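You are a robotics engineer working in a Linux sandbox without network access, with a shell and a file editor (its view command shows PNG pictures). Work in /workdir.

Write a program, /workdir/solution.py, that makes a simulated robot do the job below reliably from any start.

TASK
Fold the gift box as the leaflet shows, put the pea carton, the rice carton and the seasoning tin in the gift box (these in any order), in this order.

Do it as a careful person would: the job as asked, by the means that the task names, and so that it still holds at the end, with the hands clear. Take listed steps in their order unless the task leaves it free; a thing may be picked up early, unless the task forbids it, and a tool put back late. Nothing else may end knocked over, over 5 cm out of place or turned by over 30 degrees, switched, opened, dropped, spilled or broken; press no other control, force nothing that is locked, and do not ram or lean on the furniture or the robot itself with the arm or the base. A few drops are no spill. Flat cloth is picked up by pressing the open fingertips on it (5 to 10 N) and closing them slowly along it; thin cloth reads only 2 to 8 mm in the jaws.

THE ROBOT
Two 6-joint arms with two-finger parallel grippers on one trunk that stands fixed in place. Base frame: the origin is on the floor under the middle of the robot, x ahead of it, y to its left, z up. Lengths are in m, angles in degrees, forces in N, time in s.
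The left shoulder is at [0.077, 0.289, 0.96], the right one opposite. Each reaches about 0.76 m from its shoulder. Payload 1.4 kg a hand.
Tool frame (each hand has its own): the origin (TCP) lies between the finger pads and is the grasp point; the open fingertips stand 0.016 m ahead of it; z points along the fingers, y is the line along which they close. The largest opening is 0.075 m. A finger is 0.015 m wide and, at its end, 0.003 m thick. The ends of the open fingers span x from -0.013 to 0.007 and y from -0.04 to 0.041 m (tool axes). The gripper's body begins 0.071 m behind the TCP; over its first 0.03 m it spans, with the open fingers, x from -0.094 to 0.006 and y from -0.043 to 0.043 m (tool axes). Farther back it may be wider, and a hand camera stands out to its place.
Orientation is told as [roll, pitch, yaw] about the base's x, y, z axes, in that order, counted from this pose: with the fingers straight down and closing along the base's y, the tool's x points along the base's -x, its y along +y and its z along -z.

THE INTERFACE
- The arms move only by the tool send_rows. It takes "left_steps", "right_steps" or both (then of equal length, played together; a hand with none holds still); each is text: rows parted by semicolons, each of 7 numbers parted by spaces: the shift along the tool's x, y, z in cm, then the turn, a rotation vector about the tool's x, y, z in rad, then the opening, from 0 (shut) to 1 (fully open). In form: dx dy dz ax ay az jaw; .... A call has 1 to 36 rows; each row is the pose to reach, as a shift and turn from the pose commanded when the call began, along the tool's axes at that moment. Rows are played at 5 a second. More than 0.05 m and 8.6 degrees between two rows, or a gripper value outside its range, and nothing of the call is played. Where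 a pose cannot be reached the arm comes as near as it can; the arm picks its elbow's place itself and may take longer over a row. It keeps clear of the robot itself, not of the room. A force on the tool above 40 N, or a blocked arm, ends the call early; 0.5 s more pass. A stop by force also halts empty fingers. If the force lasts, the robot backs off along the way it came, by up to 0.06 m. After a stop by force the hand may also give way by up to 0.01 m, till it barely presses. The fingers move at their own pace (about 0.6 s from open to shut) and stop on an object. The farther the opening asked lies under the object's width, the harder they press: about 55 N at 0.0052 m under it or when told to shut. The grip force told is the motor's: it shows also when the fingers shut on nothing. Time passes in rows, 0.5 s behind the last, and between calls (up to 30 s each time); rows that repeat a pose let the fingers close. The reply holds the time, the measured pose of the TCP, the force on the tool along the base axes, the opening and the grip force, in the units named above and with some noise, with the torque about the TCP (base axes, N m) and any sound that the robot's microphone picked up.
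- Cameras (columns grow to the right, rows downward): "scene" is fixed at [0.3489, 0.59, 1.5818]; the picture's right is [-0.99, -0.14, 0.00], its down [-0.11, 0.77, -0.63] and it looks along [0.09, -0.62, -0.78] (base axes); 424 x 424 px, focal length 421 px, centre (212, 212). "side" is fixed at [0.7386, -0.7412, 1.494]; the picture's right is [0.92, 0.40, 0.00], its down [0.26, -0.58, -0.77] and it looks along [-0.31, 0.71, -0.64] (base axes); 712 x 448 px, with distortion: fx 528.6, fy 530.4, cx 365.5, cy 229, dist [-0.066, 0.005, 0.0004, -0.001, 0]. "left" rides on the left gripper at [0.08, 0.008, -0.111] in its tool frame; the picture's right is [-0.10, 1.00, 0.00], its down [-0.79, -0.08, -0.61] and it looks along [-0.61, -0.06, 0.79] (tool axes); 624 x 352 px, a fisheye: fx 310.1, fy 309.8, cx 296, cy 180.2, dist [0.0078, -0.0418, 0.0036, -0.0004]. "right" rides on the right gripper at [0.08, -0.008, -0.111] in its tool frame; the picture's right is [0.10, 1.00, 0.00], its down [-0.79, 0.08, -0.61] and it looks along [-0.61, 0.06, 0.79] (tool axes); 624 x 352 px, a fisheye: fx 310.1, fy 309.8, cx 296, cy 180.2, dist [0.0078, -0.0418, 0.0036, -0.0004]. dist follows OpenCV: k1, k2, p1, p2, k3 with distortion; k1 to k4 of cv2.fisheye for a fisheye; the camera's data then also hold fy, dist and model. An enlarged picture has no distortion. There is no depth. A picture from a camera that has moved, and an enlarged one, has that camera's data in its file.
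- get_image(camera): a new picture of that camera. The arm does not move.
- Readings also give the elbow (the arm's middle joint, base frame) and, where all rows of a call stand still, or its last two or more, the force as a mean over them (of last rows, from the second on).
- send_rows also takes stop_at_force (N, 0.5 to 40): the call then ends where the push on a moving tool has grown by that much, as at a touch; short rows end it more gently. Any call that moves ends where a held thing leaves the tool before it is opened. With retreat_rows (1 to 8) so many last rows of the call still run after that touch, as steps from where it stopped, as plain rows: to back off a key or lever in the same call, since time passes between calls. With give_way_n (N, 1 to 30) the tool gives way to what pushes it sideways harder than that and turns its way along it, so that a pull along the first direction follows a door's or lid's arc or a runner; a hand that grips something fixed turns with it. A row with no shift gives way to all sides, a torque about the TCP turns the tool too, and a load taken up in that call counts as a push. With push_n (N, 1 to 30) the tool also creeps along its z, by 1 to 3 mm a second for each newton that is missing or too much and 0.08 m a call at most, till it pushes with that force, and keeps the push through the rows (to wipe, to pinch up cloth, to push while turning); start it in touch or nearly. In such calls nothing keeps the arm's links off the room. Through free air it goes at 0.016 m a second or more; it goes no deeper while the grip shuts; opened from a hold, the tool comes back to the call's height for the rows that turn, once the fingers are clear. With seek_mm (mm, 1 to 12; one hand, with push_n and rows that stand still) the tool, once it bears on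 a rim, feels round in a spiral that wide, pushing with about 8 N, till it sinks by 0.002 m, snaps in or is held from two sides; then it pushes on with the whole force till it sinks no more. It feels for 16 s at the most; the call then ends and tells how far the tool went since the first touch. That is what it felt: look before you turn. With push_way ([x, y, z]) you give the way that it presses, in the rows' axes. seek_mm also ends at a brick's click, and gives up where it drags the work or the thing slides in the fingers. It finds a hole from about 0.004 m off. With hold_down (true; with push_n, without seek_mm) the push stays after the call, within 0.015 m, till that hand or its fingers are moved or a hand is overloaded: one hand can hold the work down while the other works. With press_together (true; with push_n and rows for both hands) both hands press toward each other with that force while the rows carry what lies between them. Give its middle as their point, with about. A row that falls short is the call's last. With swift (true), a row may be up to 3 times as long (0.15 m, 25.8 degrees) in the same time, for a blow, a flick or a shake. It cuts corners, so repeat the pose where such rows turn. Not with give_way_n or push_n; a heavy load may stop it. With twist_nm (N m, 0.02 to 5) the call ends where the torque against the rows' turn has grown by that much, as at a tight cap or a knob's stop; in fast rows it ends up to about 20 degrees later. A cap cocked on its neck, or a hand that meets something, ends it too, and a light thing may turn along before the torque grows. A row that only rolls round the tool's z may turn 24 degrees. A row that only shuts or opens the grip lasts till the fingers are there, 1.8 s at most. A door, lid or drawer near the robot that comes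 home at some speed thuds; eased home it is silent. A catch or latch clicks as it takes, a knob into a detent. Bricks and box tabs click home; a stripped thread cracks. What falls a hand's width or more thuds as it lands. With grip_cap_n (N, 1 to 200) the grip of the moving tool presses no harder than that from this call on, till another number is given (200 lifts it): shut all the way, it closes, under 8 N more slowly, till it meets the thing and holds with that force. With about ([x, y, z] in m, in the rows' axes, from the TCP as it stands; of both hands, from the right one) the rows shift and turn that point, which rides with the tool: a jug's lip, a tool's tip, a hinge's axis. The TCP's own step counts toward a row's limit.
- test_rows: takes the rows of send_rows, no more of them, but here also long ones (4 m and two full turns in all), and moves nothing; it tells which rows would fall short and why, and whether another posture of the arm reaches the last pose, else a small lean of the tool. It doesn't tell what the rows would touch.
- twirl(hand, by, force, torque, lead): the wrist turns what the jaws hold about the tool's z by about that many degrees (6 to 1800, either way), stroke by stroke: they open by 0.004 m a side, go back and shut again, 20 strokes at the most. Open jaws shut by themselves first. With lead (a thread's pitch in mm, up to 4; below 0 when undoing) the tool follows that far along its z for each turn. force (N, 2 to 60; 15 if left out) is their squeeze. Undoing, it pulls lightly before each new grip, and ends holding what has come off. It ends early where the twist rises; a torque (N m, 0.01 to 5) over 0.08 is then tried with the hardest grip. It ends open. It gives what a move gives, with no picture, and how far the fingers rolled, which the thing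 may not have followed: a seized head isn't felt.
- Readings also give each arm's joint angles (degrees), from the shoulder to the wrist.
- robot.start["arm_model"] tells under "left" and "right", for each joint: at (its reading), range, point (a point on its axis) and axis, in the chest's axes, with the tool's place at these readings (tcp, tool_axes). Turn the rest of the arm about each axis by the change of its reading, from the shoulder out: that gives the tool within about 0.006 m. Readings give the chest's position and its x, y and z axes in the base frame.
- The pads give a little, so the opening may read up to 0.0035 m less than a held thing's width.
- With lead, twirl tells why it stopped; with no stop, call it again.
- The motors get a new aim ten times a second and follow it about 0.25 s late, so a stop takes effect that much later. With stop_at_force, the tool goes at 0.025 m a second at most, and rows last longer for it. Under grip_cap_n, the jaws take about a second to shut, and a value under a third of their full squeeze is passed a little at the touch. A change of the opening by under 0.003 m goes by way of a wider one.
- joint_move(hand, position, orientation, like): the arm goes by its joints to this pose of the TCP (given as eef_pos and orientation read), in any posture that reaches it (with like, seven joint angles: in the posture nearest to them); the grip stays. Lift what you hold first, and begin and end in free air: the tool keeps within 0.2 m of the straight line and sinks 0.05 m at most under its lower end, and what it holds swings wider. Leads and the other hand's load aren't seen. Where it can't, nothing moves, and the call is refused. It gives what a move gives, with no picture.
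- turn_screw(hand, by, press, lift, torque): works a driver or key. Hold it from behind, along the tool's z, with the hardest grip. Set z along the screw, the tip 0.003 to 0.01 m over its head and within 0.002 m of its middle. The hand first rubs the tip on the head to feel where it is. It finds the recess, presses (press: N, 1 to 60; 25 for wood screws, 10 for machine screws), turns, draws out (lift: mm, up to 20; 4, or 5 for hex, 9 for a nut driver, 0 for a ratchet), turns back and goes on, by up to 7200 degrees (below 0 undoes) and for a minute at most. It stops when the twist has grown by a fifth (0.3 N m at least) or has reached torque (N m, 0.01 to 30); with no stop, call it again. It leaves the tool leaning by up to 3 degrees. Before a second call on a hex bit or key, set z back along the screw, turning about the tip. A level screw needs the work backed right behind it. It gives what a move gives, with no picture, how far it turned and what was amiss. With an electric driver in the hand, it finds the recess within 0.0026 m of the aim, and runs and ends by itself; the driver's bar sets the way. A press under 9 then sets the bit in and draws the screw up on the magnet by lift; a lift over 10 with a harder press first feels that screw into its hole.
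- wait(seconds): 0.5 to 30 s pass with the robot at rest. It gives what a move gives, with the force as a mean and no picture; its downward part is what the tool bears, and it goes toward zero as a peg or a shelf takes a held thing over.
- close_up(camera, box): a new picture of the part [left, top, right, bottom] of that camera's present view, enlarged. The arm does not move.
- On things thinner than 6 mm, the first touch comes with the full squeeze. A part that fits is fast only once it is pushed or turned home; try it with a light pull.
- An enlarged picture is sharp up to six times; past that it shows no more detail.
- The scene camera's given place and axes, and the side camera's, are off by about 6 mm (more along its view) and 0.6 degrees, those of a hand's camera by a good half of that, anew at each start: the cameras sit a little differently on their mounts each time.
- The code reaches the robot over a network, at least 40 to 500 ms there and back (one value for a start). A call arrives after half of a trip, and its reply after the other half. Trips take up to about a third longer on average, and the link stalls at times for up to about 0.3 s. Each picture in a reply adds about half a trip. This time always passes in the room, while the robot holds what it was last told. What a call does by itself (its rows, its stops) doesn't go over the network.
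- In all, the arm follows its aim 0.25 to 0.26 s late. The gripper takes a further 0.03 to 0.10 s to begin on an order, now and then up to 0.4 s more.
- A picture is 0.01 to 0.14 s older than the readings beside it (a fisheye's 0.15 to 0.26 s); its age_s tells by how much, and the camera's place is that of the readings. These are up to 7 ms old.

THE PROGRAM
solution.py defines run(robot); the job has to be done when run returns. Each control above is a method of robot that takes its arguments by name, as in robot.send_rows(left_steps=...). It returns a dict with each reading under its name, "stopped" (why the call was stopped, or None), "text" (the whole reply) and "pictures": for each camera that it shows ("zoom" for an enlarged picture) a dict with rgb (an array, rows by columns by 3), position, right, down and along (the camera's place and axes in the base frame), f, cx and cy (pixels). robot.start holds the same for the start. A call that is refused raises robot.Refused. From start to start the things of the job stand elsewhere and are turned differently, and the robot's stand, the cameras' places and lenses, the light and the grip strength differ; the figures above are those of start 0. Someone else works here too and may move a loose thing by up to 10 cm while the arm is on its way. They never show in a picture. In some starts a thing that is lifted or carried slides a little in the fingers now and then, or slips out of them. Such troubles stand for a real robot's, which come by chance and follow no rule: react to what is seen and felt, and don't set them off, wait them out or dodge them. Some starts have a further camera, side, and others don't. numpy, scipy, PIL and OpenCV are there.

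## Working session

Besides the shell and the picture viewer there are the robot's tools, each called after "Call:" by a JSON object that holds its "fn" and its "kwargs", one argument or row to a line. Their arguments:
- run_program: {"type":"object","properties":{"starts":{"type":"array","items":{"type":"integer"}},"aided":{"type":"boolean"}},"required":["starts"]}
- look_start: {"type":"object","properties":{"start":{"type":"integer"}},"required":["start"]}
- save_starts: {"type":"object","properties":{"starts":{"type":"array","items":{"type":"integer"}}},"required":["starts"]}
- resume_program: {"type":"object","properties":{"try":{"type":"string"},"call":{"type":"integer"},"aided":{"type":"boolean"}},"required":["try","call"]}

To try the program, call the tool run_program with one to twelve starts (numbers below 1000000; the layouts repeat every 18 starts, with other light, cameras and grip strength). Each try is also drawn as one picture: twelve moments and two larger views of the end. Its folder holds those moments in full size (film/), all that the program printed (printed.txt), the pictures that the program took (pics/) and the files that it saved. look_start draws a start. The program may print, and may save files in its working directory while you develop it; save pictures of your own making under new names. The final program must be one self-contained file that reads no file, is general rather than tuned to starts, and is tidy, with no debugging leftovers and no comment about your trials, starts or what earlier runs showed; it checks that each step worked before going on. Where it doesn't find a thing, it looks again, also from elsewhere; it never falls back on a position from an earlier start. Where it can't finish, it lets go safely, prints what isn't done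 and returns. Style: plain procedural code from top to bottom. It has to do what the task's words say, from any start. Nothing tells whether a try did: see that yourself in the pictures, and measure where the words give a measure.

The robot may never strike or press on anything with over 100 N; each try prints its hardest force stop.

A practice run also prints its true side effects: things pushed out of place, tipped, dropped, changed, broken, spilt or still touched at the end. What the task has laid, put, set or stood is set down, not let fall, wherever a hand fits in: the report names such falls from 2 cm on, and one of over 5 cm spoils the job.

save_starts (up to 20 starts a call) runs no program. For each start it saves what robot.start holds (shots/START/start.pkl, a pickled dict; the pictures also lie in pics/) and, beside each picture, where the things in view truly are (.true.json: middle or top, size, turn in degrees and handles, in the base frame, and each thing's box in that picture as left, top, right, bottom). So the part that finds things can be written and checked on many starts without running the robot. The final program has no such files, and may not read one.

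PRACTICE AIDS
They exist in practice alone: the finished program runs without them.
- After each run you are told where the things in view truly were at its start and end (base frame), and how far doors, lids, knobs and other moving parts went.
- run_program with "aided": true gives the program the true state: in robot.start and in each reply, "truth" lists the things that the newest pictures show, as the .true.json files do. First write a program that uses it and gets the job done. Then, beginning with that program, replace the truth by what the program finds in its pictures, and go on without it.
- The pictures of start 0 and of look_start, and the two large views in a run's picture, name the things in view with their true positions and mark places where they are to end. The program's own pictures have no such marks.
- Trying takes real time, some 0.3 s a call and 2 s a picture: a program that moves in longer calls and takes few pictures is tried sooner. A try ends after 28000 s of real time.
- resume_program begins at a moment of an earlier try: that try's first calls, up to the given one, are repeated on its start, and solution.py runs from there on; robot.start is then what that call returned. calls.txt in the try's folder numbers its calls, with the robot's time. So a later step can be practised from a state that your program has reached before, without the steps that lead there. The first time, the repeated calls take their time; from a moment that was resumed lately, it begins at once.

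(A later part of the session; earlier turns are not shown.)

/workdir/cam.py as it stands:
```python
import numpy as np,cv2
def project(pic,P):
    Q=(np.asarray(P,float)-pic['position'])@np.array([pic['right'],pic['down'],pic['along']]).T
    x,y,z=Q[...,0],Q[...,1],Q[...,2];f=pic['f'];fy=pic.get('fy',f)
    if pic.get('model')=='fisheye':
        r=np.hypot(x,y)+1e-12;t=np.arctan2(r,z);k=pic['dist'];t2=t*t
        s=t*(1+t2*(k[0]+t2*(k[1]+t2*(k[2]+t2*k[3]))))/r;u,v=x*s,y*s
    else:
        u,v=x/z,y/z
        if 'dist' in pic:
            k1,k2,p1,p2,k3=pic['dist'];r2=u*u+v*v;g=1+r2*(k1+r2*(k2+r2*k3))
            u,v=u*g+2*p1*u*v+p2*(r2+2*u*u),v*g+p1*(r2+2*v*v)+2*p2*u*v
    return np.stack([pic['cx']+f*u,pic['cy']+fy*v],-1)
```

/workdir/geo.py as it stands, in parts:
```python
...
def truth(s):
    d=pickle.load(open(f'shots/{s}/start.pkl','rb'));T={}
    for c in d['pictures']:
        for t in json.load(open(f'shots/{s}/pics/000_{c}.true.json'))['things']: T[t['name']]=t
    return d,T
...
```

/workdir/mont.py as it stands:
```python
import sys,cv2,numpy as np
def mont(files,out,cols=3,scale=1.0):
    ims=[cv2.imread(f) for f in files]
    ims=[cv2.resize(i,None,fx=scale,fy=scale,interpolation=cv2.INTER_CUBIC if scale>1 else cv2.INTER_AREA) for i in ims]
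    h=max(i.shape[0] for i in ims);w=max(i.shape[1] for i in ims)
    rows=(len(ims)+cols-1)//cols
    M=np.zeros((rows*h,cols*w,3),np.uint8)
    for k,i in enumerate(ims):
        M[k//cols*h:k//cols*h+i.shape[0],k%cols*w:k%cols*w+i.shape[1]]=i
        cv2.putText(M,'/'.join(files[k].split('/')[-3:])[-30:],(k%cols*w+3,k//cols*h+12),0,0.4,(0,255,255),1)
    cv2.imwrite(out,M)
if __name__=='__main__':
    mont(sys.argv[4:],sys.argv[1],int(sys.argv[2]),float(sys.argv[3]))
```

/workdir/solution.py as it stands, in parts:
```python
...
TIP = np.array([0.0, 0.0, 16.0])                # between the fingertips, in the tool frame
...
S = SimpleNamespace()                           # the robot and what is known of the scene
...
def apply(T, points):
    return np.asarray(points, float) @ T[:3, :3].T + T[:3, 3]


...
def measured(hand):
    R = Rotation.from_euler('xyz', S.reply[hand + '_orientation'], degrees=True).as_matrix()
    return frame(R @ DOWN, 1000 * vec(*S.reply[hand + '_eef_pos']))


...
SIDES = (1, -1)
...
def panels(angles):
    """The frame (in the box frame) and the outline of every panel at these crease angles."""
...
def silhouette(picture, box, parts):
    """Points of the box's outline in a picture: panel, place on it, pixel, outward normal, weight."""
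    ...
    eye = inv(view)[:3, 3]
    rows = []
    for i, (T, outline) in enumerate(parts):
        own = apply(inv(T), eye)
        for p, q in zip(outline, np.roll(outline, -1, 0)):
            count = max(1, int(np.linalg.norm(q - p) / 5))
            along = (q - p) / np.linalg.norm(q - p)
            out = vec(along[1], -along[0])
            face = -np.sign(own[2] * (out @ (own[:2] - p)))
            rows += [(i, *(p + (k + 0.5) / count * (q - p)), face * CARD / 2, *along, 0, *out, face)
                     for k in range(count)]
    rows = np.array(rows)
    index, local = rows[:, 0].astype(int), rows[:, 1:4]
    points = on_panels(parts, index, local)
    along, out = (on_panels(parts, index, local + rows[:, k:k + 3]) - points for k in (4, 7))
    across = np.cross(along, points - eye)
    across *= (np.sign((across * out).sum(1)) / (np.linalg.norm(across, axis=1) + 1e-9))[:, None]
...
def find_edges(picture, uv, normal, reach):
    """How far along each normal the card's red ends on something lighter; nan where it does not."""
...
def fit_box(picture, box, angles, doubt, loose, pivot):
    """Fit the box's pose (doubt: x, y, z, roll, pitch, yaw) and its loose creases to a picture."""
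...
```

Call:
{"fn": "run_program", "kwargs": {
  "starts": [14],
  "aided": true
}}

```text
start 14: the program ran to its end; ended at 270 s after 211 calls; force stops 2, the hardest at 40 N; side effects: none; picture: runs/026_start14/film.png
truly, at the start (base frame, m): gift box middle [0.41, 0.142, 0.741], turned -94.0 degrees; pea carton middle [0.53, -0.313, 0.772], turned -153.0 degrees; gift box inside top [0.414, 0.142, 0.743], turned -94.0 degrees; rice carton middle [0.492, -0.238, 0.772], turned -153.0 degrees; seasoning tin middle [0.615, -0.223, 0.772], turned 117.0 degrees; gift box front wall middle [0.314, 0.149, 0.741], turned to 0.0 degrees (shut 90.0, open 0.0); gift box right front ear middle [0.306, 0.008, 0.741], turned to 0.0 degrees (shut 90.0, open 0.0); gift box right outer wall middle [0.401, 0.003, 0.741], turned to 0.0 degrees (shut 90.0, open 0.0); gift box right wall top middle [0.399, -0.027, 0.741], turned to 0.0 degrees (shut 90.0, open 0.0); gift box right inner wall middle [0.397, -0.056, 0.741], turned to 0.0 degrees (shut 90.0, open 0.0); gift box back wall middle [0.505, 0.136, 0.741], turned to 0.0 degrees (shut 90.0, open 0.0); gift box right back ear middle [0.495, -0.004, 0.741], turned to 0.0 degrees (shut 90.0, open 0.0); gift box left front ear middle [0.325, 0.289, 0.741], turned to 0.0 degrees (shut 90.0, open 0.0); gift box left outer wall middle [0.419, 0.282, 0.741], turned to 0.0 degrees (shut 90.0, open 0.0); gift box left wall top middle [0.421, 0.312, 0.741], turned to 0.0 degrees (shut 90.0, open 0.0); gift box left back ear middle [0.513, 0.277, 0.741], turned to 0.0 degrees (shut 90.0, open 0.0)
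truly, at the end (base frame, m): gift box middle [0.268, 0.335, 0.742], turned 179.0 degrees; pea carton middle [0.53, -0.313, 0.772], turned -153.0 degrees; gift box inside top [0.268, 0.331, 0.743], turned 179.0 degrees; rice carton middle [0.492, -0.238, 0.772], turned -153.0 degrees; seasoning tin middle [0.615, -0.223, 0.772], turned 117.0 degrees; gift box front wall middle [0.269, 0.412, 0.767], turned to 73.0 degrees (shut 90.0, open 0.0); gift box left front ear middle [0.41, 0.41, 0.766], turned to -1.1 degrees (shut 90.0, open 0.0); gift box left outer wall middle [0.408, 0.333, 0.742], turned to 0.0 degrees (shut 90.0, open 0.0); gift box back wall middle [0.267, 0.258, 0.767], turned to 71.4 degrees (shut 90.0, open 0.0); gift box left wall top middle [0.438, 0.332, 0.742], turned to 0.0 degrees (shut 90.0, open 0.0); gift box left back ear middle [0.407, 0.255, 0.765], turned to -1.0 degrees (shut 90.0, open 0.0); gift box left inner wall middle [0.467, 0.332, 0.742], turned to -0.0 degrees (shut 90.0, open 0.0); gift box right front ear middle [0.129, 0.415, 0.766], turned to -1.1 degrees (shut 90.0, open 0.0); gift box right outer wall middle [0.128, 0.338, 0.741], turned to -0.0 degrees (shut 90.0, open 0.0); gift box right back ear middle [0.126, 0.26, 0.765], turned to -1.0 degrees (shut 90.0, open 0.0); maple board middle [0.554, -0.254, 0.745], turned 117.0 degrees
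truly, parts that move: gift box front wall turns from 90 (shut) to 0 (open) degrees: 0 at the start, -0.1 to 137.2 on the way, 73 at the end; gift box right front ear turns from 90 (shut) to 0 (open) degrees: 0 at the start, -2.3 to 0.5 on the way, -1.1 at the end; gift box right outer wall turns from 90 (shut) to 0 (open) degrees: 0 at the start, -0.3 to 0.5 on the way, -0 at the end; gift box right wall top turns from 90 (shut) to 0 (open) degrees: 0 at the start, -0.1 to 0 on the way, -0.1 at the end; gift box right inner wall turns from 90 (shut) to 0 (open) degrees: 0 at the start, -0.1 to 0 on the way, -0.1 at the end; gift box back wall turns from 90 (shut) to 0 (open) degrees: 0 at the start, 0 to 137.4 on the way, 71.4 at the end; gift box right back ear turns from 90 (shut) to 0 (open) degrees: 0 at the start, -2.4 to 0.4 on the way, -1 at the end; gift box left front ear turns from 90 (shut) to 0 (open) degrees: 0 at the start, -2.4 to 1.3 on the way, -1.1 at the end
```

```bash
cd /workdir; d=$(ls -d runs/* | tail -1); cat $d/log.txt; grep -v ' [lr] at ' $d/moves.txt | head -26 | cut -c1-260
```

```text
   7 mount left [-0.5 -3.8  5. ] [-0.2  0.1  0.2 -0.2]
   7 fit1 160/1 d[-1.9 -5.9  0.  -2.8 -0.7  1.1] sd[1.4 1.9 0.4] 
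   9 fit2 107/1 d[ 5.1  3.8  1.2  0.3 -0.6 -0.5] sd[1.7 1.5 1.6] 
  16 land | l tip [ 94.3 130.   -2.6] lean 0.3 F [ 0.  1. 19.] o74.8 g0 | box [410, 142, 742] h86 t0 
  17 land2 | l tip [ 94.1 129.8  -3.1] lean 0.4 F [-1. -0. 19.] o74.8 g0 | box [410, 142, 742] h86 t0 
  19 drag | l tip [ 79.6 125.8   1.5] lean -0.3 F [-3.  3. 20.] o75.1 g0 | box [373, 193, 742] h63 t0 
  22 drag | l tip [ 83.8 127.6   1.9] lean -0.7 F [ 2.  8. 20.] o74.2 g0 | box [338, 238, 742] h40 t0 
  24 drag | l tip [ 98.3 126.4   4.1] lean -0.7 F [ 1.  8. 20.] o74.2 g0 | box [270, 251, 742] h31 t0 
  25 drag | l tip [ 99.3 127.8   3.6] lean -0.2 F [-0.  9. 22.] o74.2 g0 | box [260, 255, 742] h30 t0 
  30 fit3 140/0 d[-3.7  7.9  3.5 -0.8 -0.6  3. ] sd[1.9 4.  1.2] 
  30 turned [260.4 259.7] 31 | l tip [-22.3  39.1 195.9] lean 3.3 F [0. 1. 0.] o75.1 g0 | box [257, 256, 742] h30 t0 
  32 fit4 94/4 d[-0.6 -6.1  0.4 -0.   0.5 -0.4] sd[1.7 2.6 1.8] 
  39 land | l tip [ 93.4 128.    0.8] lean 0.1 F [ 1.  1. 20.] o74.8 g0 | box [257, 256, 742] h30 t0 
  40 land2 | l tip [ 93.4 127.9   0.7] lean 0.1 F [ 0. -0. 18.] o74.8 g0 | box [257, 256, 742] h30 t0 
  42 drag | l tip [ 75.9 117.5   1.3] lean -1.2 F [-4.  4. 20.] o75.1 g0 | box [266, 303, 742] h12 t0 
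  44 drag | l tip [ 74.3 116.1   2.8] lean -1.7 F [-4.  6. 16.] o75.1 g0 | box [274, 328, 742] h2 t0 
  49 fit5 143/0 d[-3.3  3.5  5.2  1.2 -0.2  2. ] sd[3.3 2.9 0.8] 
  49 turned [278.9 327.3] 2 | l tip [ 26.5   1.6 194.1] lean 2.4 F [1. 2. 2.] o75.1 g0 | box [275, 330, 742] h1 t0 
  51 fit6 112/0 d[-2.7 -2.  -0.2 -0.5  0.1 -0.1] sd[1.7 0.9 1.3] w+ -0~2(-0)
  56 land | l tip [89.2 50.9 -0.7] lean 2.4 F [-2.  1. 24.] o74.8 g0 | box [275, 330, 741] h1 t0 
  56 land2 | l tip [89.3 50.9 -0.8] lean 2.3 F [-0.  2. 26.] o74.8 g0 | box [275, 330, 741] h1 t0 
   !! ['stopped in row 1 (left hand): the force on the tool passed its limit at 40 N (the readings are from after the stop); the commanded']
  58 pinch s1 cap 16 | l tip [88.7 49.4  4.7] lean 2.4 F [-1.  0.  1.] o70.2 g0 | box [275, 328, 741] h1 t0 
  59    tilt | l tip [82.8 51.6  9.3] lean -9.1 F [ 4. -0. 29.] o66.1 g14 | box [274, 329, 741] h1 t0 w+=15
  60    tilt | l tip [76.7 53.5 17.4] lean -22.4 F [ 5.  1. 30.] o63.8 g14 | box [274, 329, 741] h1 t0 w+=33
  63    tilt | l tip [75.9 54.  21. ] lean -38.2 F [ 5. -1. 28.] o49.0 g15 | box [274, 332, 742] h1 t0 w+=42
  69 fit7 116/7 d[-0.9  7.3  4.1  0.4 -0.   0.3] sd[2.1 1.7 1.2] w+ 17~3(21)
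  70 fit8 115/1 d[-0.2 -1.6 -1.1 -0.6 -0.1 -0.1] sd[1.7 0.9 1.2] w+ 18~2(21)
  75 land | l tip [86.9 54.6 -1.7] lean 2.6 F [-0.  0. 26.] o74.8 g0 | box [274, 333, 741] h2 t0 w+=21
  76 land2 | l tip [87.4 54.5 -2. ] lean 2.5 F [ 1.  0. 26.] o74.8 g0 | box [274, 333, 741] h2 t0 w+=21
  82 pinch s1 cap 16 | l tip [86.9 54.7  1.5] lean 2.6 F [ 3.  0. 27.] o67.6 g15 | box [274, 331, 741] h1 t0 w+=21
  83    tilt | l tip [81.1 53.6  9.1] lean -9.0 F [ 4.  2. 27.] o64.7 g14 | box [274, 331, 741] h1 t0 w+=38
  85    tilt | l tip [75.6 56.4 17.3] lean -22.7 F [ 3.  1. 28.] o58.0 g10 | box [274, 331, 741] h1 t0 w+=58
  86    tilt | l tip [68.9 57.3 21.3] lean -35.7 F [ 1.  1. 27.] o52.2 g8 | box [274, 331, 741] h1 t0 w+=74
  92 fit9 117/0 d[-0.1  4.6  3.   0.4 -0.2  0.2] sd[2.1 2.  1.1] w+ 31~3(34)
  98 astride | l tip [90.4 57.  15.1] lean 44.7 F [ 2. -1.  1.] o29.6 g0 | box [273, 335, 741] h2 t0 w+=34
 100 gripped | l tip [85.1 55.  17.4] lean 45.3 F [1. 1. 0.] o2.0 g52 | box [270, 341, 742] h3 t1 w+=44
 103 over 100 | l tip [59.7 64.6 31.4] lean -8.1 F [-2. -1.  9.] o2.0 g52 | box [270, 341, 744] h3 t1 w+=98
 105 back | l tip [81.  57.7 22.5] lean 29.2 F [-0. -1.  2.] o2.0 g52 | box [270, 341, 741] h2 t0 w+=60
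 108 rest | l tip [106.4  55.   74. ] lean 29.5 F [ 1.  1. -1.] o40.0 g0 | box [270, 341, 741] h3 t0 w+=49
 109 fit10 114/0 d[-4.9  2.8 -0.1  0.5 -0.2  0.9] sd[1.9 2.1 1.5] w+ 53~2(49)
 115 astride | l tip [79.5 59.9 25. ] lean 37.0 F [ 1. -1.  1.] o30.2 g0 | box [265, 349, 741] h6 t0 w+=40
 116 gripped | l tip [78.  57.8 26.1] lean 38.7 F [-1. -0.  3.] o2.0 g52 | box [266, 357, 743] h4 t1 w+=50
 120 over 115 | l tip [35.8 64.6 38. ] lean -19.7 F [-6. -1. 21.] o2.0 g52 | box [266, 357, 742] h4 t0 w+=109
 122 back | l tip [77.6 63.8 35.7] lean 14.3 F [ 1. -4. 11.] o2.0 g52 | box [269, 342, 742] h3 t0 w+=75
 125 rest | l tip [89.6 58.3 92.4] lean 14.6 F [-1.  1. -1.] o40.0 g0 | box [269, 343, 741] h3 t0 w+=56
 126 fit11 112/0 d[-0.8  1.1  0.2  0.1  0.1  0.8] sd[1.9 2.1 1.7] w+ 61~2(56)
 131 astride | l tip [76.6 62.  26.1] lean 29.2 F [ 2.  1. -1.] o29.9 g0 | box [269, 343, 741] h3 t0 w+=56
 133 gripped | l tip [78.6 60.8 23.5] lean 29.4 F [-1. -1.  2.] o2.0 g52 | box [266, 349, 742] h4 t0 w+=60
 136 over 128 | l tip [49.8 70.6 26.2] lean -37.2 F [-2.  1.  8.] o2.0 g52 | box [273, 337, 741] h2 t0 w+=128
 139 back | l tip [74.6 69.  31.7] lean 0.4 F [1. 0. 5.] o2.0 g52 | box [272, 336, 741] h3 t0 w+=89
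 141 rest | l tip [73.8 63.  89.8] lean 0.5 F [-1.  0. -1.] o40.0 g0 | box [269, 340, 741] h3 t0 w+=66
 142 fit12 114/2 d[-1.  -2.  -0.1  0.   0.3  0.2] sd[1.9 1.9 1.6] w+ 70~2(66)
 148 astride | l tip [72.8 62.9 27.6] lean 19.7 F [ 1. -0.  0.] o30.2 g0 | box [269, 340, 741] h3 t0 w+=66
 150 gripped | l tip [74.7 62.  26.4] lean 20.4 F [-1. -0.  1.] o2.0 g52 | box [268, 347, 742] h4 t0 w+=69
 153 over 138 | l tip [45.3 69.3 22.2] lean -46.7 F [-3. -1.  8.] o2.0 g52 | box [273, 336, 742] h3 t0 e+-=-2 e++=-3 w+=137
 155 back | l tip [70.1 70.2 32. ] lean -9.7 F [ 1. -0.  9.] o2.0 g52 | box [273, 332, 742] h3 t0 w+=100
 158 rest | l tip [58.7 66.1 89.2] lean -9.6 F [ 1. -2. -0.] o40.0 g0 | box [270, 339, 741] h4 t0 w+=73
 159 fit13 109/4 d[ 2.2 -2.3  0.2  0.1  0.1  0.2] sd[2.  1.9 1.8] w+ 77~1(73)
 161 fit14 107/2 d[ 0.5  8.   2.2  1.8 -0.9 -0.1] sd[1.3 0.9 1. ] w- 0~2(1)
 166 land | l tip [-91.6  59.3  -1.6] lean -1.7 F [ 2.  1. 25.] o40.0 g0 | box [270, 339, 742] h4 t0 w+=73
 167 land2 | l tip [-91.9  59.4  -2.2] lean -1.0 F [ 3.  0. 26.] o39.7 g0 | box [270, 339, 742] h4 t0 w+=73
 172 pinch s-1 cap 16 | l tip [-92.6  59.1   1.6] lean -0.9 F [ 1.  2. 27.] o34.8 g12 | box [270, 339, 742] h4 t0 w+=73
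   !! ['stopped in row 1 (left hand): the force on the tool passed its limit at 40 N (the readings are from after the stop); the commanded']
 177 fit15 106/0 d[ 2.6  9.3  2.5 -0.7  0.   1.3] sd[2.1 2.2 1.2] w- 2~3(-0)
 178 fit16 115/0 d[-0.3  3.7  0.4  0.5 -0.   0. ] sd[1.7 1.1 1.3] w- 1~2(-0)
 183 land | l tip [-90.4  56.1  -2.4] lean -2.4 F [ 0.  0. 25.] o74.8 g0 | box [271, 350, 741] h5 t0 w+=72
 184 land2 | l tip [-91.2  55.7  -2.6] lean -2.2 F [-1.  1. 28.] o74.8 g0 | box [271, 350, 741] h5 t0 w+=72
 191 pinch s-1 cap 16 | l tip [-90.8  55.6   1.5] lean -2.3 F [ 0.  2. 28.] o69.3 g15 | box [271, 352, 741] h5 t0 w+=72
 192    tilt | l tip [-85.   53.2   7.8] lean 9.6 F [-5.  2. 26.] o68.1 g13 | box [271, 352, 741] h5 t0 w-=17 w+=72
 194    tilt | l tip [-81.   53.9  14.1] lean 23.2 F [-4.  1. 23.] o63.2 g10 | box [271, 352, 741] h5 t0 w-=35 w+=72
 196    tilt | l tip [-67.9  53.2  10.3] lean 35.0 F [-1.  1. 22.] o36.0 g0 | box [271, 349, 741] h5 t0 w-=20 w+=72
 202 fit17 85/7 d[ 1.2 -5.8  3.6 -0.5 -0.2  0.6] sd[2.8 3.5 1.2] w- 19~4(20)
 208 astride | l tip [-104.4   54.    12.4] lean -44.9 F [-5. -0.  3.] o29.9 g0 | box [271, 349, 741] h5 t0 w-=20 w+=72
 210 gripped | l tip [-89.   53.1  28.9] lean -46.7 F [-2. -0. -0.] o2.0 g52 | box [273, 337, 745] h6 t3 w-=39 w+=72
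 213 over 100 | l tip [-57.2  51.9  32.5] lean 7.9 F [-1.  0.  3.] o2.0 g52 | box [269, 338, 741] h6 t0 w-=98 w+=72
 215 back | l tip [-84.7  53.3  29.7] lean -29.5 F [ 3. -3.  1.] o2.0 g52 | box [270, 342, 742] h5 t0 w-=60 w+=72
 218 rest | l tip [-114.4   51.6   77.8] lean -29.5 F [ 1. -1. -0.] o40.0 g0 | box [270, 342, 741] h5 t0 w-=49 w+=72
 219 fit18 95/0 d[-5.3 -7.6  0.9  0.7 -0.  -0.6] sd[1.6 2.4 1.2] w- 50~2(49)
 225 astride | l tip [-80.3  60.3  25.9] lean -39.3 F [-1.  0.  0.] o30.2 g0 | box [267, 333, 741] h2 t0 w-=41 w+=72
 226 gripped | l tip [-81.6  59.2  24.4] lean -39.8 F [ 1. -2.  2.] o2.0 g52 | box [267, 328, 743] h3 t1 w-=50 w+=72
 230 over 115 | l tip [-48.3  60.9  25.3] lean 21.9 F [ 2. -1.  9.] o2.0 g52 | box [271, 333, 741] h4 t0 w-=113 w+=72
 232 back | l tip [-74.9  63.   30.2] lean -14.6 F [-1.  0.  4.] o2.0 g53 | box [271, 335, 741] h5 t0 w-=76 w+=72
 234 rest | l tip [-88.1  60.1  88. ] lean -15.0 F [ 1. -0. -0.] o40.0 g0 | box [271, 335, 741] h5 t0 w-=58 w+=72
 235 fit19 99/1 d[ 0.4 -6.6  1.7  0.1  0.1 -0.5] sd[1.6 2.4 1.4] w- 60~2(58)
 241 astride | l tip [-76.5  58.8  25.5] lean -29.2 F [ 1. -1.  1.] o30.2 g0 | box [262, 315, 742] h-3 t0 w-=44 w+=72
 243 gripped | l tip [-69.4  55.5  31.9] lean -32.2 F [ 1. -1.  4.] o2.0 g52 | box [269, 307, 742] h3 t0 w-=57 w+=72
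 246 over 128 | l tip [-51.6  54.1  22.9] lean 37.1 F [ 2. -2.  8.] o2.0 g52 | box [269, 345, 741] h3 t0 w-=129 w+=72
 248 back | l tip [-80.6  60.3  37. ] lean 1.4 F [-1.  0.  9.] o2.0 g52 | box [270, 347, 741] h3 t0 w-=93 w+=72
 251 rest | l tip [-72.9  54.5  81.4] lean -1.5 F [ 1. -2.  0.] o40.0 g0 | box [269, 335, 742] h2 t0 w-=66 w+=72
 252 fit20 97/0 d[-3.1  0.7  0.2 -0.4  0.3 -3.1] sd[1.6 2.3 1.5] w- 69~2(66)
 258 astride | l tip [-76.2  66.6  28.6] lean -20.0 F [-1.  0.  1.] o29.9 g0 | box [258, 317, 742] h-7 t0 w-=49 w+=72
 259 gripped | l tip [-65.1  59.3  32.8] lean -23.7 F [ 3. -2.  4.] o2.0 g52 | box [267, 309, 742] h1 t0 w-=66 w+=72
 263 over 138 | l tip [-47.4  57.4  17.3] lean 45.7 F [-0. -2.  6.] o2.0 g52 | box [269, 345, 741] h-0 t0 e--=-2 e-+=-2 w-=137 w+=71
 265 back | l tip [-72.4  64.5  34.7] lean 10.4 F [1. 4. 8.] o2.0 g52 | box [271, 346, 741] h-0 t0 w-=102 w+=71
 267 rest | l tip [-60.1  58.3  79.2] lean 8.2 F [-0. -0. -1.] o40.0 g0 | box [268, 335, 742] h-1 t0 w-=73 w+=71
 268 fit21 77/40 d[ 1.3 -3.4 -1.1  0.5 -0.3 -2. ] sd[3.1 4.  3. ] w- 98~3(73)
 268 fit22 12/56 d[  0.5 -11.3   0.8  -0.3   0.5   3.6] sd[5.3 9.2 4.7] w- 96~12(73)
 268 LOST
0 270 300 every row is in reach
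0 240 300 left hand would fall short: row 1 (row 1: the arm would meet the robot's body; short by 0.023 m and 0.0 degrees; no clear posture reaches the last pose from here; it does with the tool turned by [-11.0, 11.0, 0.0] degrees about the base axes)
0 210 300 left hand would fall short: row 1 (row 1: the arm would meet the robot's body; short by 0.031 m and 0.0 degrees; no clear posture reaches the last pose from here; it does with the tool turned by [0.0, 15.0, 0.0] degrees about the base axes)
0 180 300 left hand would fall short: row 1 (row 1: the arm would meet the robot's body; short by 0.036 m and 0.0 degrees; no clear posture reaches the last pose from here; it does with the tool turned by [0.0, 15.0, 0.0] degrees about the base axes)
0 270 100 every row is in reach
0 240 100 left hand would fall short: row 1 (row 1: the arm would meet the robot's body; short by 0.041 m and 0.0 degrees; no clear posture reaches the last pose from here; it does with the tool turned by [-11.0, 11.0, 0.0] degrees about the base axes)
0 210 100 left hand would fall short: row 1 (row 1: the arm would meet the robot's body; short by 0.053 m and 0.0 degrees; no clear posture reaches the last pose from here; it does with the tool turned by [0.0, 15.0, 0.0] degrees about the base axes)
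0 180 100 left hand would fall short: row 1 (row 1: the arm would meet the robot's body; short by 0.056 m and 0.0 degrees; no clear posture reaches the last pose from here; it does with the tool turned by [0.0, 15.0, 0.0] degrees about the base axes)
0 270 480 every row is in reach
0 240 480 every row is in reach
0 210 480 every row is in reach
0 180 480 every row is in reach
45 270 300 every row is in reach
45 240 300 left hand would fall short: row 1 (row 1: the arm would meet the robot's body; short by 0.009 m and 3.0 degrees; no clear posture reaches the last pose from here; it does with the tool turned by [-11.0, 11.0, 0.0] degrees about the base axes)
45 210 300 left hand would fall short: row 1 (row 1: the arm would meet the robot's body; short by 0.032 m and 10.0 degrees; no clear posture reaches the last pose from here; it does with the tool turned by [-11.0, 11.0, 0.0] degrees about the base axes)
45 180 300 left hand would fall short: row 1 (row 1: the arm would meet the robot's body; short by 0.037 m and 10.0 degrees; no clear posture reaches the last pose from here)
90 270 300 every row is in reach
90 240 300 every row is in reach
90 210 300 left hand would fall short: row 1 (row 1: the arm would meet the robot's body; short by 0.021 m and 12.0 degrees; no clear posture reaches the last pose from here; it does with the tool turned by [-21.0, 21.0, 0.0] degrees about the base axes)
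90 180 300 left hand would fall short: row 1 (row 1: the arm would meet the robot's body; short by 0.051 m and 25.0 degrees; no clear posture reaches the last pose from here)
```

```bash
cd /workdir
awk '($1>99 && $1<106) || ($1>149 && $1<156)' runs/026_start14/moves.txt | cut -c1-220; cat ortho.py geo.py; ls v | head -80
```

```text
100.0 l at [333.6 241.6 768.4] rpy [42.7 -2.1  2.4] aim-at [-0.1 -0.1  0.4] rot [-0.3  0.2 -0. ] F [ 0.7 -0.8  0. ] M [0.07, -0.06, -0.06] o2.0 g52 q [ 28.  47. 102.  54. 127.  39.]
103.1 l at [341.  281.2 786.3] rpy [-10.7  -3.4   3. ] aim-at [-11.1  -2.2 -12.6] rot [-0.9  1.8 -0.9] F [-0.9  2.1  8.6] M [0.23, -0.36, 0.2] o2.0 g52 q [ -2.  24. 124.  29.  79.   0.]
105.2 l at [335.7 249.5 776. ] rpy [26.6 -2.7  2.3] aim-at [-1.9 -2.6 -5.1] rot [-0.1  0.6  0.4] F [-0.6  0.1  2. ] M [0.06, 0.02, 0.01] o2.0 g52 q [ 21.  35. 114.  41. 115.  26.]
149.8 l at [335.7 262.3 781.1] rpy [18.4 -1.9  4.2] aim-at [-0.3 -2.2 -3.3] rot [-0.3  0.2  0. ] F [-0.3  1.   1.3] M [0.02, -0.05, -0.01] o2.0 g52 q [ 15.  30. 117.  37. 108.  21.]
153.3 l at [339.3 309.1 772.2] rpy [-48.7  -3.5   4.7] aim-at [ -6.1   1.2 -18.4] rot [ 2.   0.5 -1.9] F [-1.1  3.   7.8] M [0.13, -0.19, 0.11] o2.0 g52 q [-24.  43. 112.  43.  44. -29.]
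155.4 l at [342.6 275.7 787.1] rpy [-11.7  -3.1   4.1] aim-at [ -9.7   4.4 -10.1] rot [2.1 1.7 0.1] F [-0.3 -0.8  9.2] M [0.0, -0.44, -0.09] o2.0 g52 q [ -2.  24. 123.  29.  78.   2.]
import numpy as np, cv2, pickle, json, sys
from geo import truth
from cam import project
def ortho(pic,z=0.74,res=0.004,x0=0.0,x1=0.9,y0=-0.6,y1=0.8):
    xs=np.arange(x1,x0,-res);ys=np.arange(y1,y0,-res)
    P=np.stack([*np.meshgrid(xs,ys,indexing='ij'),np.full((len(xs),len(ys)),z)],-1)
    uv=project(pic,P).astype(np.float32)
    return cv2.remap(pic['rgb'],uv[...,0],uv[...,1],cv2.INTER_LINEAR)
if __name__=='__main__':
    out=[]
    for s in range(18):
        st,T=truth(s);im=ortho(st['pictures']['side'])[:,:,::-1].copy()
        f=lambda x,y:(int((0.8-y)/0.004),int((0.9-x)/0.004))
        for y in(0.3,-0.3):
            cv2.circle(im,f(0.06,y),120,(255,255,0),1);cv2.circle(im,f(0.06,y),3,(255,255,0),-1)
        cv2.line(im,f(0,0),f(0.9,0),(0,255,0),1)
        cv2.putText(im,str(s),(5,20),0,0.7,(255,255,255),2);out.append(im)
    cv2.imwrite('v/a.png',np.vstack([np.hstack(out[i:i+4]+[out[0]*0]*(4-len(out[i:i+4]))) for i in range(0,18,4)]))
    print(json.dumps(T['gift box left inner wall']));print(json.dumps(T['gift box']));print(list(T))
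import json,pickle,numpy as np
def truth(s):
    d=pickle.load(open(f'shots/{s}/start.pkl','rb'));T={}
    for c in d['pictures']:
        for t in json.load(open(f'shots/{s}/pics/000_{c}.true.json'))['things']: T[t['name']]=t
    return d,T
if __name__=='__main__':
    acc={}
    for s in range(18):
        d,T=truth(s)
        b=T['gift box'];c=np.array(b['centre']);a=np.radians(b['yaw'])
        R=np.array([[np.cos(a),np.sin(a),0],[-np.sin(a),np.cos(a),0],[0,0,1]])
        for n,t in T.items():
            if 'moves' in t:
                for k in('centre','pivot'): acc.setdefault((n,k),[]).append(R@(np.array(t[k])-c))
                for h in t.get('handles',[]): acc.setdefault((n,'h'),[]).append(R@(np.array(h)-c))
    for k in sorted(acc): print(k,np.round(np.mean(acc[k],0)*1000,1),len(acc[k]))
a.png
b.png
f0.png
f1.png
f10.png
f11.png
f12.png
f128.png
f13.png
f130.png
f14.png
f15.png
f16.png
f17.png
f2.png
f3.png
f4.png
f5.png
f6.png
f7.png
f8.png
f9.png
fit001.pkl
log.txt
rows_left.pkl
rows_right.pkl
sl0.png
sl1.png
sl10.png
sl11.png
sl12.png
sl13.png
sl14.png
sl15.png
sl16.png
sl17.png
sl18.png
sl19.png
sl2.png
sl20.png
sl21.png
sl22.png
sl23.png
sl24.png
sl25.png
sl3.png
sl4.png
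sl5.png
sl6.png
sl7.png
sl8.png
sl9.png
sr0.png
sr1.png
sr10.png
sr11.png
sr12.png
sr13.png
sr2.png
sr3.png
sr4.png
sr5.png
sr6.png
sr7.png
sr8.png
sr9.png
```

```bash
cd /workdir && ls runs/026_start14/*.png runs/026_start14/pics | head -50; python3 mont.py v/m.png 2 1 runs/026_start14/s*_end.png $(ls runs/026_start14/pics/*left.png | tail -4 | head -3)
```

```text
runs/026_start14/film.png
runs/026_start14/s023_end.png

runs/026_start14/pics:
000_left.json
000_left.png
000_right.json
000_right.png
000_scene.json
000_scene.png
000_side.json
000_side.png
025_left.json
025_left.png
026_left.json
026_left.png
028_left.json
028_left.png
045_left.json
045_left.png
046_scene.json
046_scene.png
048_left.json
048_left.png
062_left.json
062_left.png
063_scene.json
063_scene.png
065_left.json
065_left.png
081_left.json
081_left.png
083_left.json
083_left.png
099_left.json
099_left.png
114_left.json
114_left.png
128_left.json
128_left.png
142_left.json
142_left.png
156_left.json
156_left.png
158_left.json
158_left.png
170_left.json
170_left.png
172_left.json
172_left.png
```

View /workdir/v/m.png

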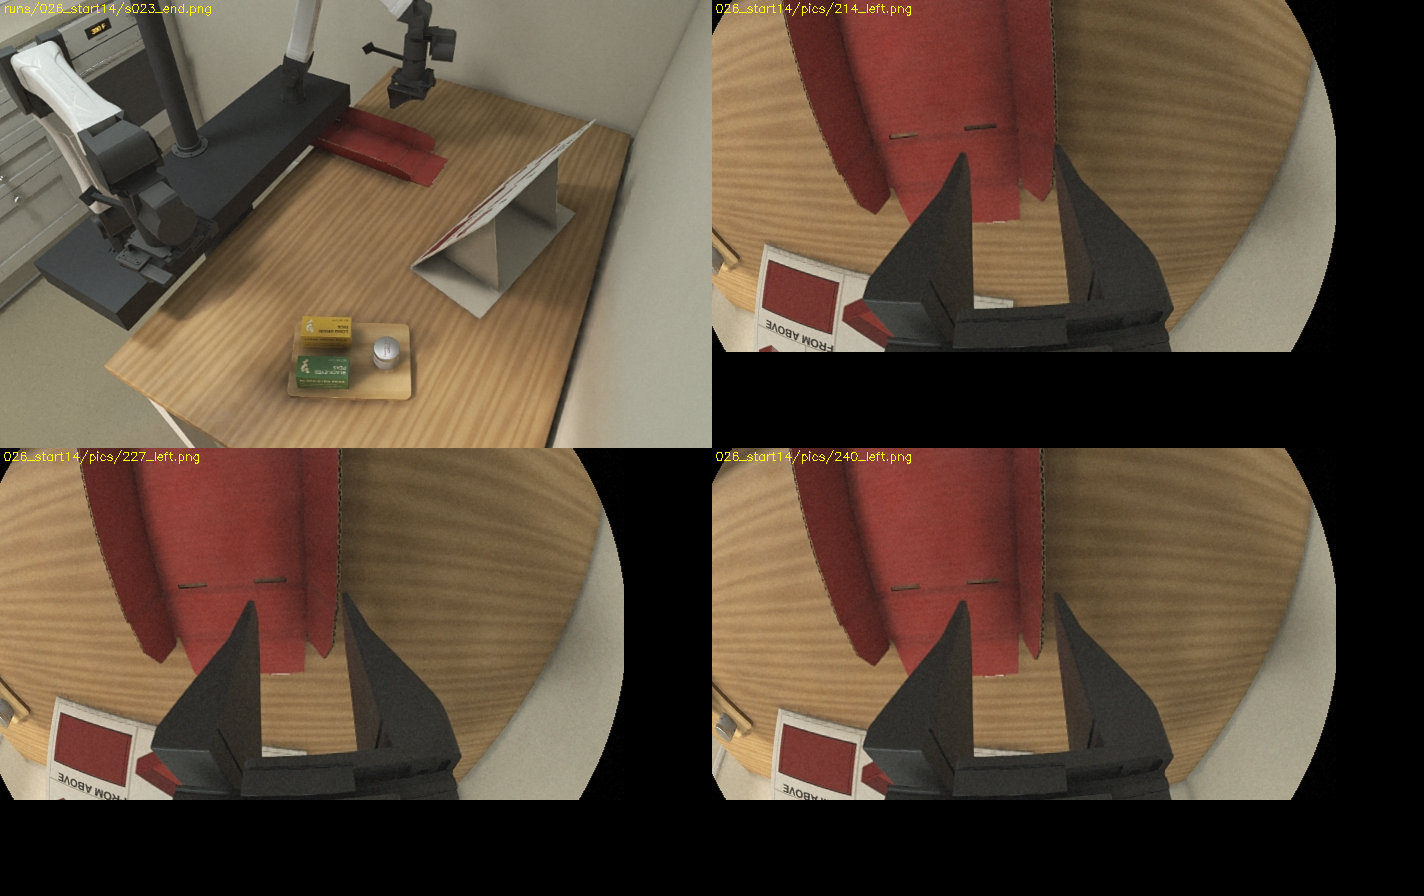

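```bash
cd /workdir && python3 ortho.py >/dev/null; python3 - <<'E'
from geo import truth
import numpy as np
for s in range(18):
    d,T=truth(s)
    f=lambda n:(np.round(np.array(T[n]['centre'][:2])*1000).astype(int).tolist(),round(T[n]['yaw'])) if n in T else None
    print(s,f('gift box'),f('pea carton'),f('rice carton'),f('seasoning tin'),f('maple board'), [n for n in T if not n.startswith('gift box') and n not in('pea carton','rice carton','seasoning tin','maple board')])
E
```

```text
0 ([394, 172], 131) ([487, -289], -124) ([418, -242], -124) ([518, -170], 146) None []
1 ([365, 141], -52) ([450, -229], 82) ([533, -240], 82) ([475, -349], -8) None []
2 ([415, 250], 74) ([499, -177], -56) ([429, -224], -56) ([399, -104], -146) None []
3 ([391, 289], 118) ([395, -123], 123) ([465, -77], 123) ([494, -197], 33) ([457, -140], 33) []
4 ([367, 310], -110) ([379, -203], -59) ([307, -246], -59) ([284, -124], -149) ([319, -183], -149) []
5 ([507, 171], -94) ([514, -190], 3) ([519, -274], 3) ([401, -239], -87) None []
6 ([413, 98], 82) ([437, -361], -174) ([428, -278], -174) ([548, -307], 96) None []
7 ([446, 97], 69) ([464, -302], -176) ([458, -219], -176) ([577, -252], 94) None []
8 ([400, 224], 118) ([612, -220], -55) ([543, -268], -55) ([511, -149], -145) None []
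9 ([386, 311], 68) ([518, -198], 111) ([596, -167], 111) ([599, -291], 21) None []
10 ([432, 185], -105) ([536, -172], -31) ([493, -243], -31) ([415, -148], -121) ([473, -183], -121) []
11 ([455, 202], -99) ([445, -312], 178) ([448, -228], 178) ([562, -274], 88) ([494, -272], 88) []
12 ([493, 263], -70) ([513, -199], -61) ([440, -240], -61) ([420, -118], -151) ([453, -178], -151) []
13 ([354, 178], -82) ([576, -327], -66) ([500, -362], -66) ([490, -239], -156) None []
14 ([410, 142], -94) ([530, -313], -153) ([492, -238], -153) ([615, -223], 117) None []
15 ([433, 376], -113) ([482, -123], -132) ([420, -67], -132) ([528, -8], 138) ([483, -59], 138) []
16 ([300, 203], -109) ([536, -197], -79) ([453, -212], -79) ([474, -91], -169) None []
17 ([411, 215], -118) ([328, -114], 72) ([408, -140], 72) ([332, -237], -18) ([353, -172], -18) []Traceback (most recent call last):
  File "/workdir/ortho.py", line 19, in <module>
    print(json.dumps(T['gift box left inner wall']));print(json.dumps(T['gift box']));print(list(T))
                     ~^^^^^^^^^^^^^^^^^^^^^^^^^^^^
KeyError: 'gift box left inner wall'
```

View /workdir/v/a.png

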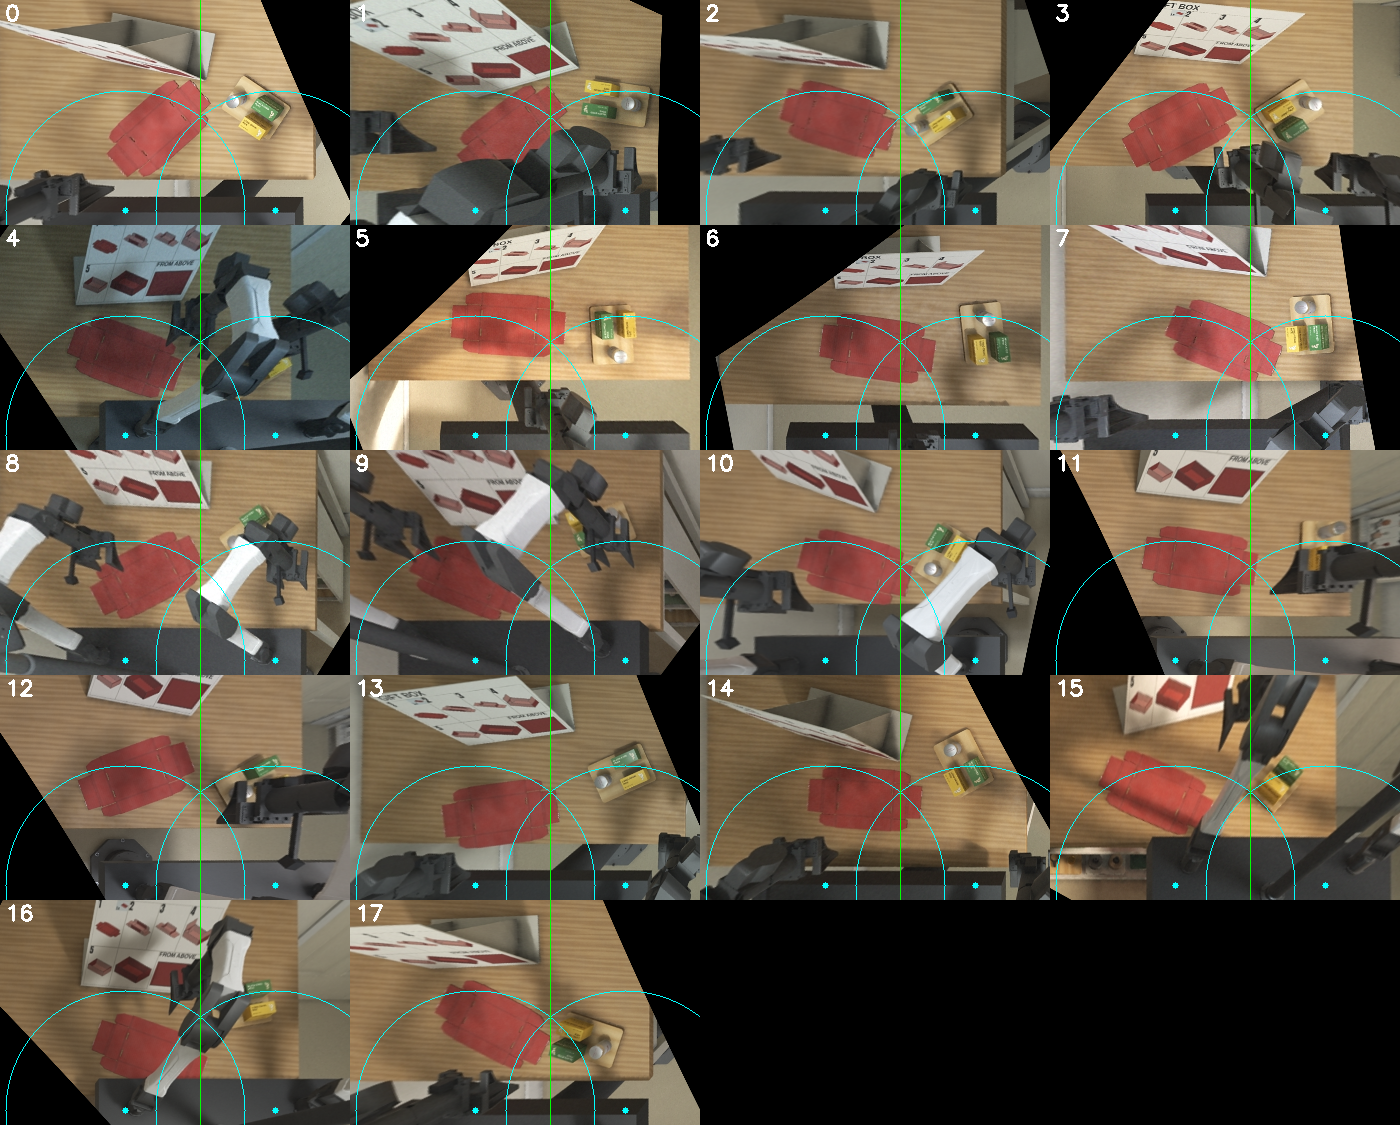

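```bash
cd /workdir
cat > refit.py <<'E'
import sys,glob,pickle,warnings;warnings.simplefilter('ignore')
sys.path.insert(0,'/workdir')
import numpy as np,cv2,solution as m
from solution import *
def load(f):
    d=pickle.load(open(f,'rb'));vars(S).update(d['S']);S.reply=d['reply'];p=d['pic']
    p['smooth']=cv2.GaussianBlur(p['rgb'].astype(np.float32),(0,0),0.7)+4
    return d,p
def draw(p,fit,name,k=2):
    im=cv2.resize(p['rgb'][:,:,::-1],None,fx=k,fy=k,interpolation=cv2.INTER_CUBIC)
    if fit is not None:
        _,_,uv,n,_=silhouette(p,fit.box,panels(fit.angles));e=find_edges(p,uv,n,3)
        for q,ee in zip(uv,e): cv2.circle(im,tuple(np.round((q+.5)*k-.5).astype(int)),1,(0,255,0) if abs(ee)<2 else (255,0,255),-1)
    cv2.imwrite(name,im)
E
cat > t7.py <<'E'
from refit import *
for f in sorted(glob.glob('runs/026_start14/fit*.pkl'))[5:21]:
    d,p=load(f);t={k:v[0] for k,v in d['truth'].items()}
    row=[]
    for loose in(d['loose'],{('wall',1):12,('wall',-1):12}):
        A={**S.angles,**t}
        tip=apply(measured('left'),TIP)
        fit=fit_box(p,d['fit'].box,A,[12,12,5,2,2,4],loose,tip)
        row.append((int(fit.matched),int(fit.clashes),[round(float(fit.angles[k]-t[k]),1) for k in loose]))
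    print(f[-7:],[round(t['wall',s]) for s in SIDES],row)
    if '019' in f: draw(p,fit,'v/b.png')
E
python3 t7.py; sed -i 's/face = -np.sign(own\[2\] \* (out @ (own\[:2\] - p)))/face = np.sign(own[2])/' solution.py; echo faces; python3 t7.py
```

```text
006.pkl [0, 0] [(111, 0, [-0.2]), (113, 0, [-0.7, -0.4])]
007.pkl [21, 0] [(117, 7, [-1.8]), (116, 7, [-1.3, -0.6])]
008.pkl [21, 0] [(114, 0, [-0.6]), (114, 0, [-2.3, 0.2])]
009.pkl [34, 0] [(117, 0, [1.1]), (117, 0, [1.0, -0.7])]
010.pkl [49, 1] [(114, 0, [2.5]), (113, 0, [2.8, -1.5])]
011.pkl [56, 1] [(114, 0, [3.2]), (113, 0, [3.0, -0.9])]
012.pkl [66, 1] [(114, 0, [4.0]), (115, 0, [4.0, -0.5])]
013.pkl [73, 1] [(115, 2, [4.0]), (115, 2, [4.1, -0.4])]
014.pkl [73, 1] [(107, 2, [-0.5]), (108, 2, [2.5, -2.5])]
015.pkl [72, 0] [(109, 0, [-2.6]), (108, 0, [3.3, -1.2])]
016.pkl [72, 0] [(115, 0, [-1.1]), (115, 0, [1.9, -2.4])]
017.pkl [72, 20] [(87, 4, [-3.3]), (85, 7, [3.8, -2.1])]
018.pkl [72, 49] [(100, 0, [0.8]), (102, 0, [4.5, 0.1])]
019.pkl [72, 58] [(99, 0, [2.1]), (102, 0, [4.4, 0.5])]
020.pkl [72, 66] [(102, 0, [3.0]), (103, 0, [4.4, 2.1])]
021.pkl [71, 73] [(100, 2, [2.1]), (100, 2, [3.9, 1.8])]
faces
006.pkl [0, 0] [(112, 0, [-0.7]), (111, 0, [-1.0, -0.5])]
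007.pkl [21, 0] [(117, 7, [-1.8]), (118, 7, [-1.5, -0.7])]
008.pkl [21, 0] [(114, 1, [-0.6]), (114, 1, [-1.8, 0.0])]
009.pkl [34, 0] [(89, 0, [-0.6]), (90, 0, [-0.9, -0.5])]
010.pkl [49, 1] [(87, 0, [0.4]), (87, 0, [0.8, -1.2])]
011.pkl [56, 1] [(79, 0, [-1.1]), (79, 0, [-0.7, -0.4])]
012.pkl [66, 1] [(79, 1, [-1.2]), (79, 1, [-0.7, -0.1])]
013.pkl [73, 1] [(80, 1, [-1.3]), (80, 1, [-1.0, 0.0])]
014.pkl [73, 1] [(66, 1, [-0.5]), (65, 3, [0.8, -2.1])]
015.pkl [72, 0] [(69, 0, [-1.1]), (68, 0, [2.1, -1.1])]
016.pkl [72, 0] [(73, 0, [-0.8]), (75, 0, [-0.9, -2.7])]
017.pkl [72, 20] [(46, 8, [-1.0]), (47, 8, [2.4, -1.1])]
018.pkl [72, 49] [(50, 0, [-0.9]), (49, 0, [2.4, -0.6])]
019.pkl [72, 58] [(45, 0, [-1.4]), (47, 0, [3.1, -0.3])]
020.pkl [72, 66] [(46, 1, [-0.6]), (47, 1, [1.4, -0.9])]
021.pkl [71, 73] [(50, 1, [-2.7]), (48, 0, [1.7, -2.5])]
```

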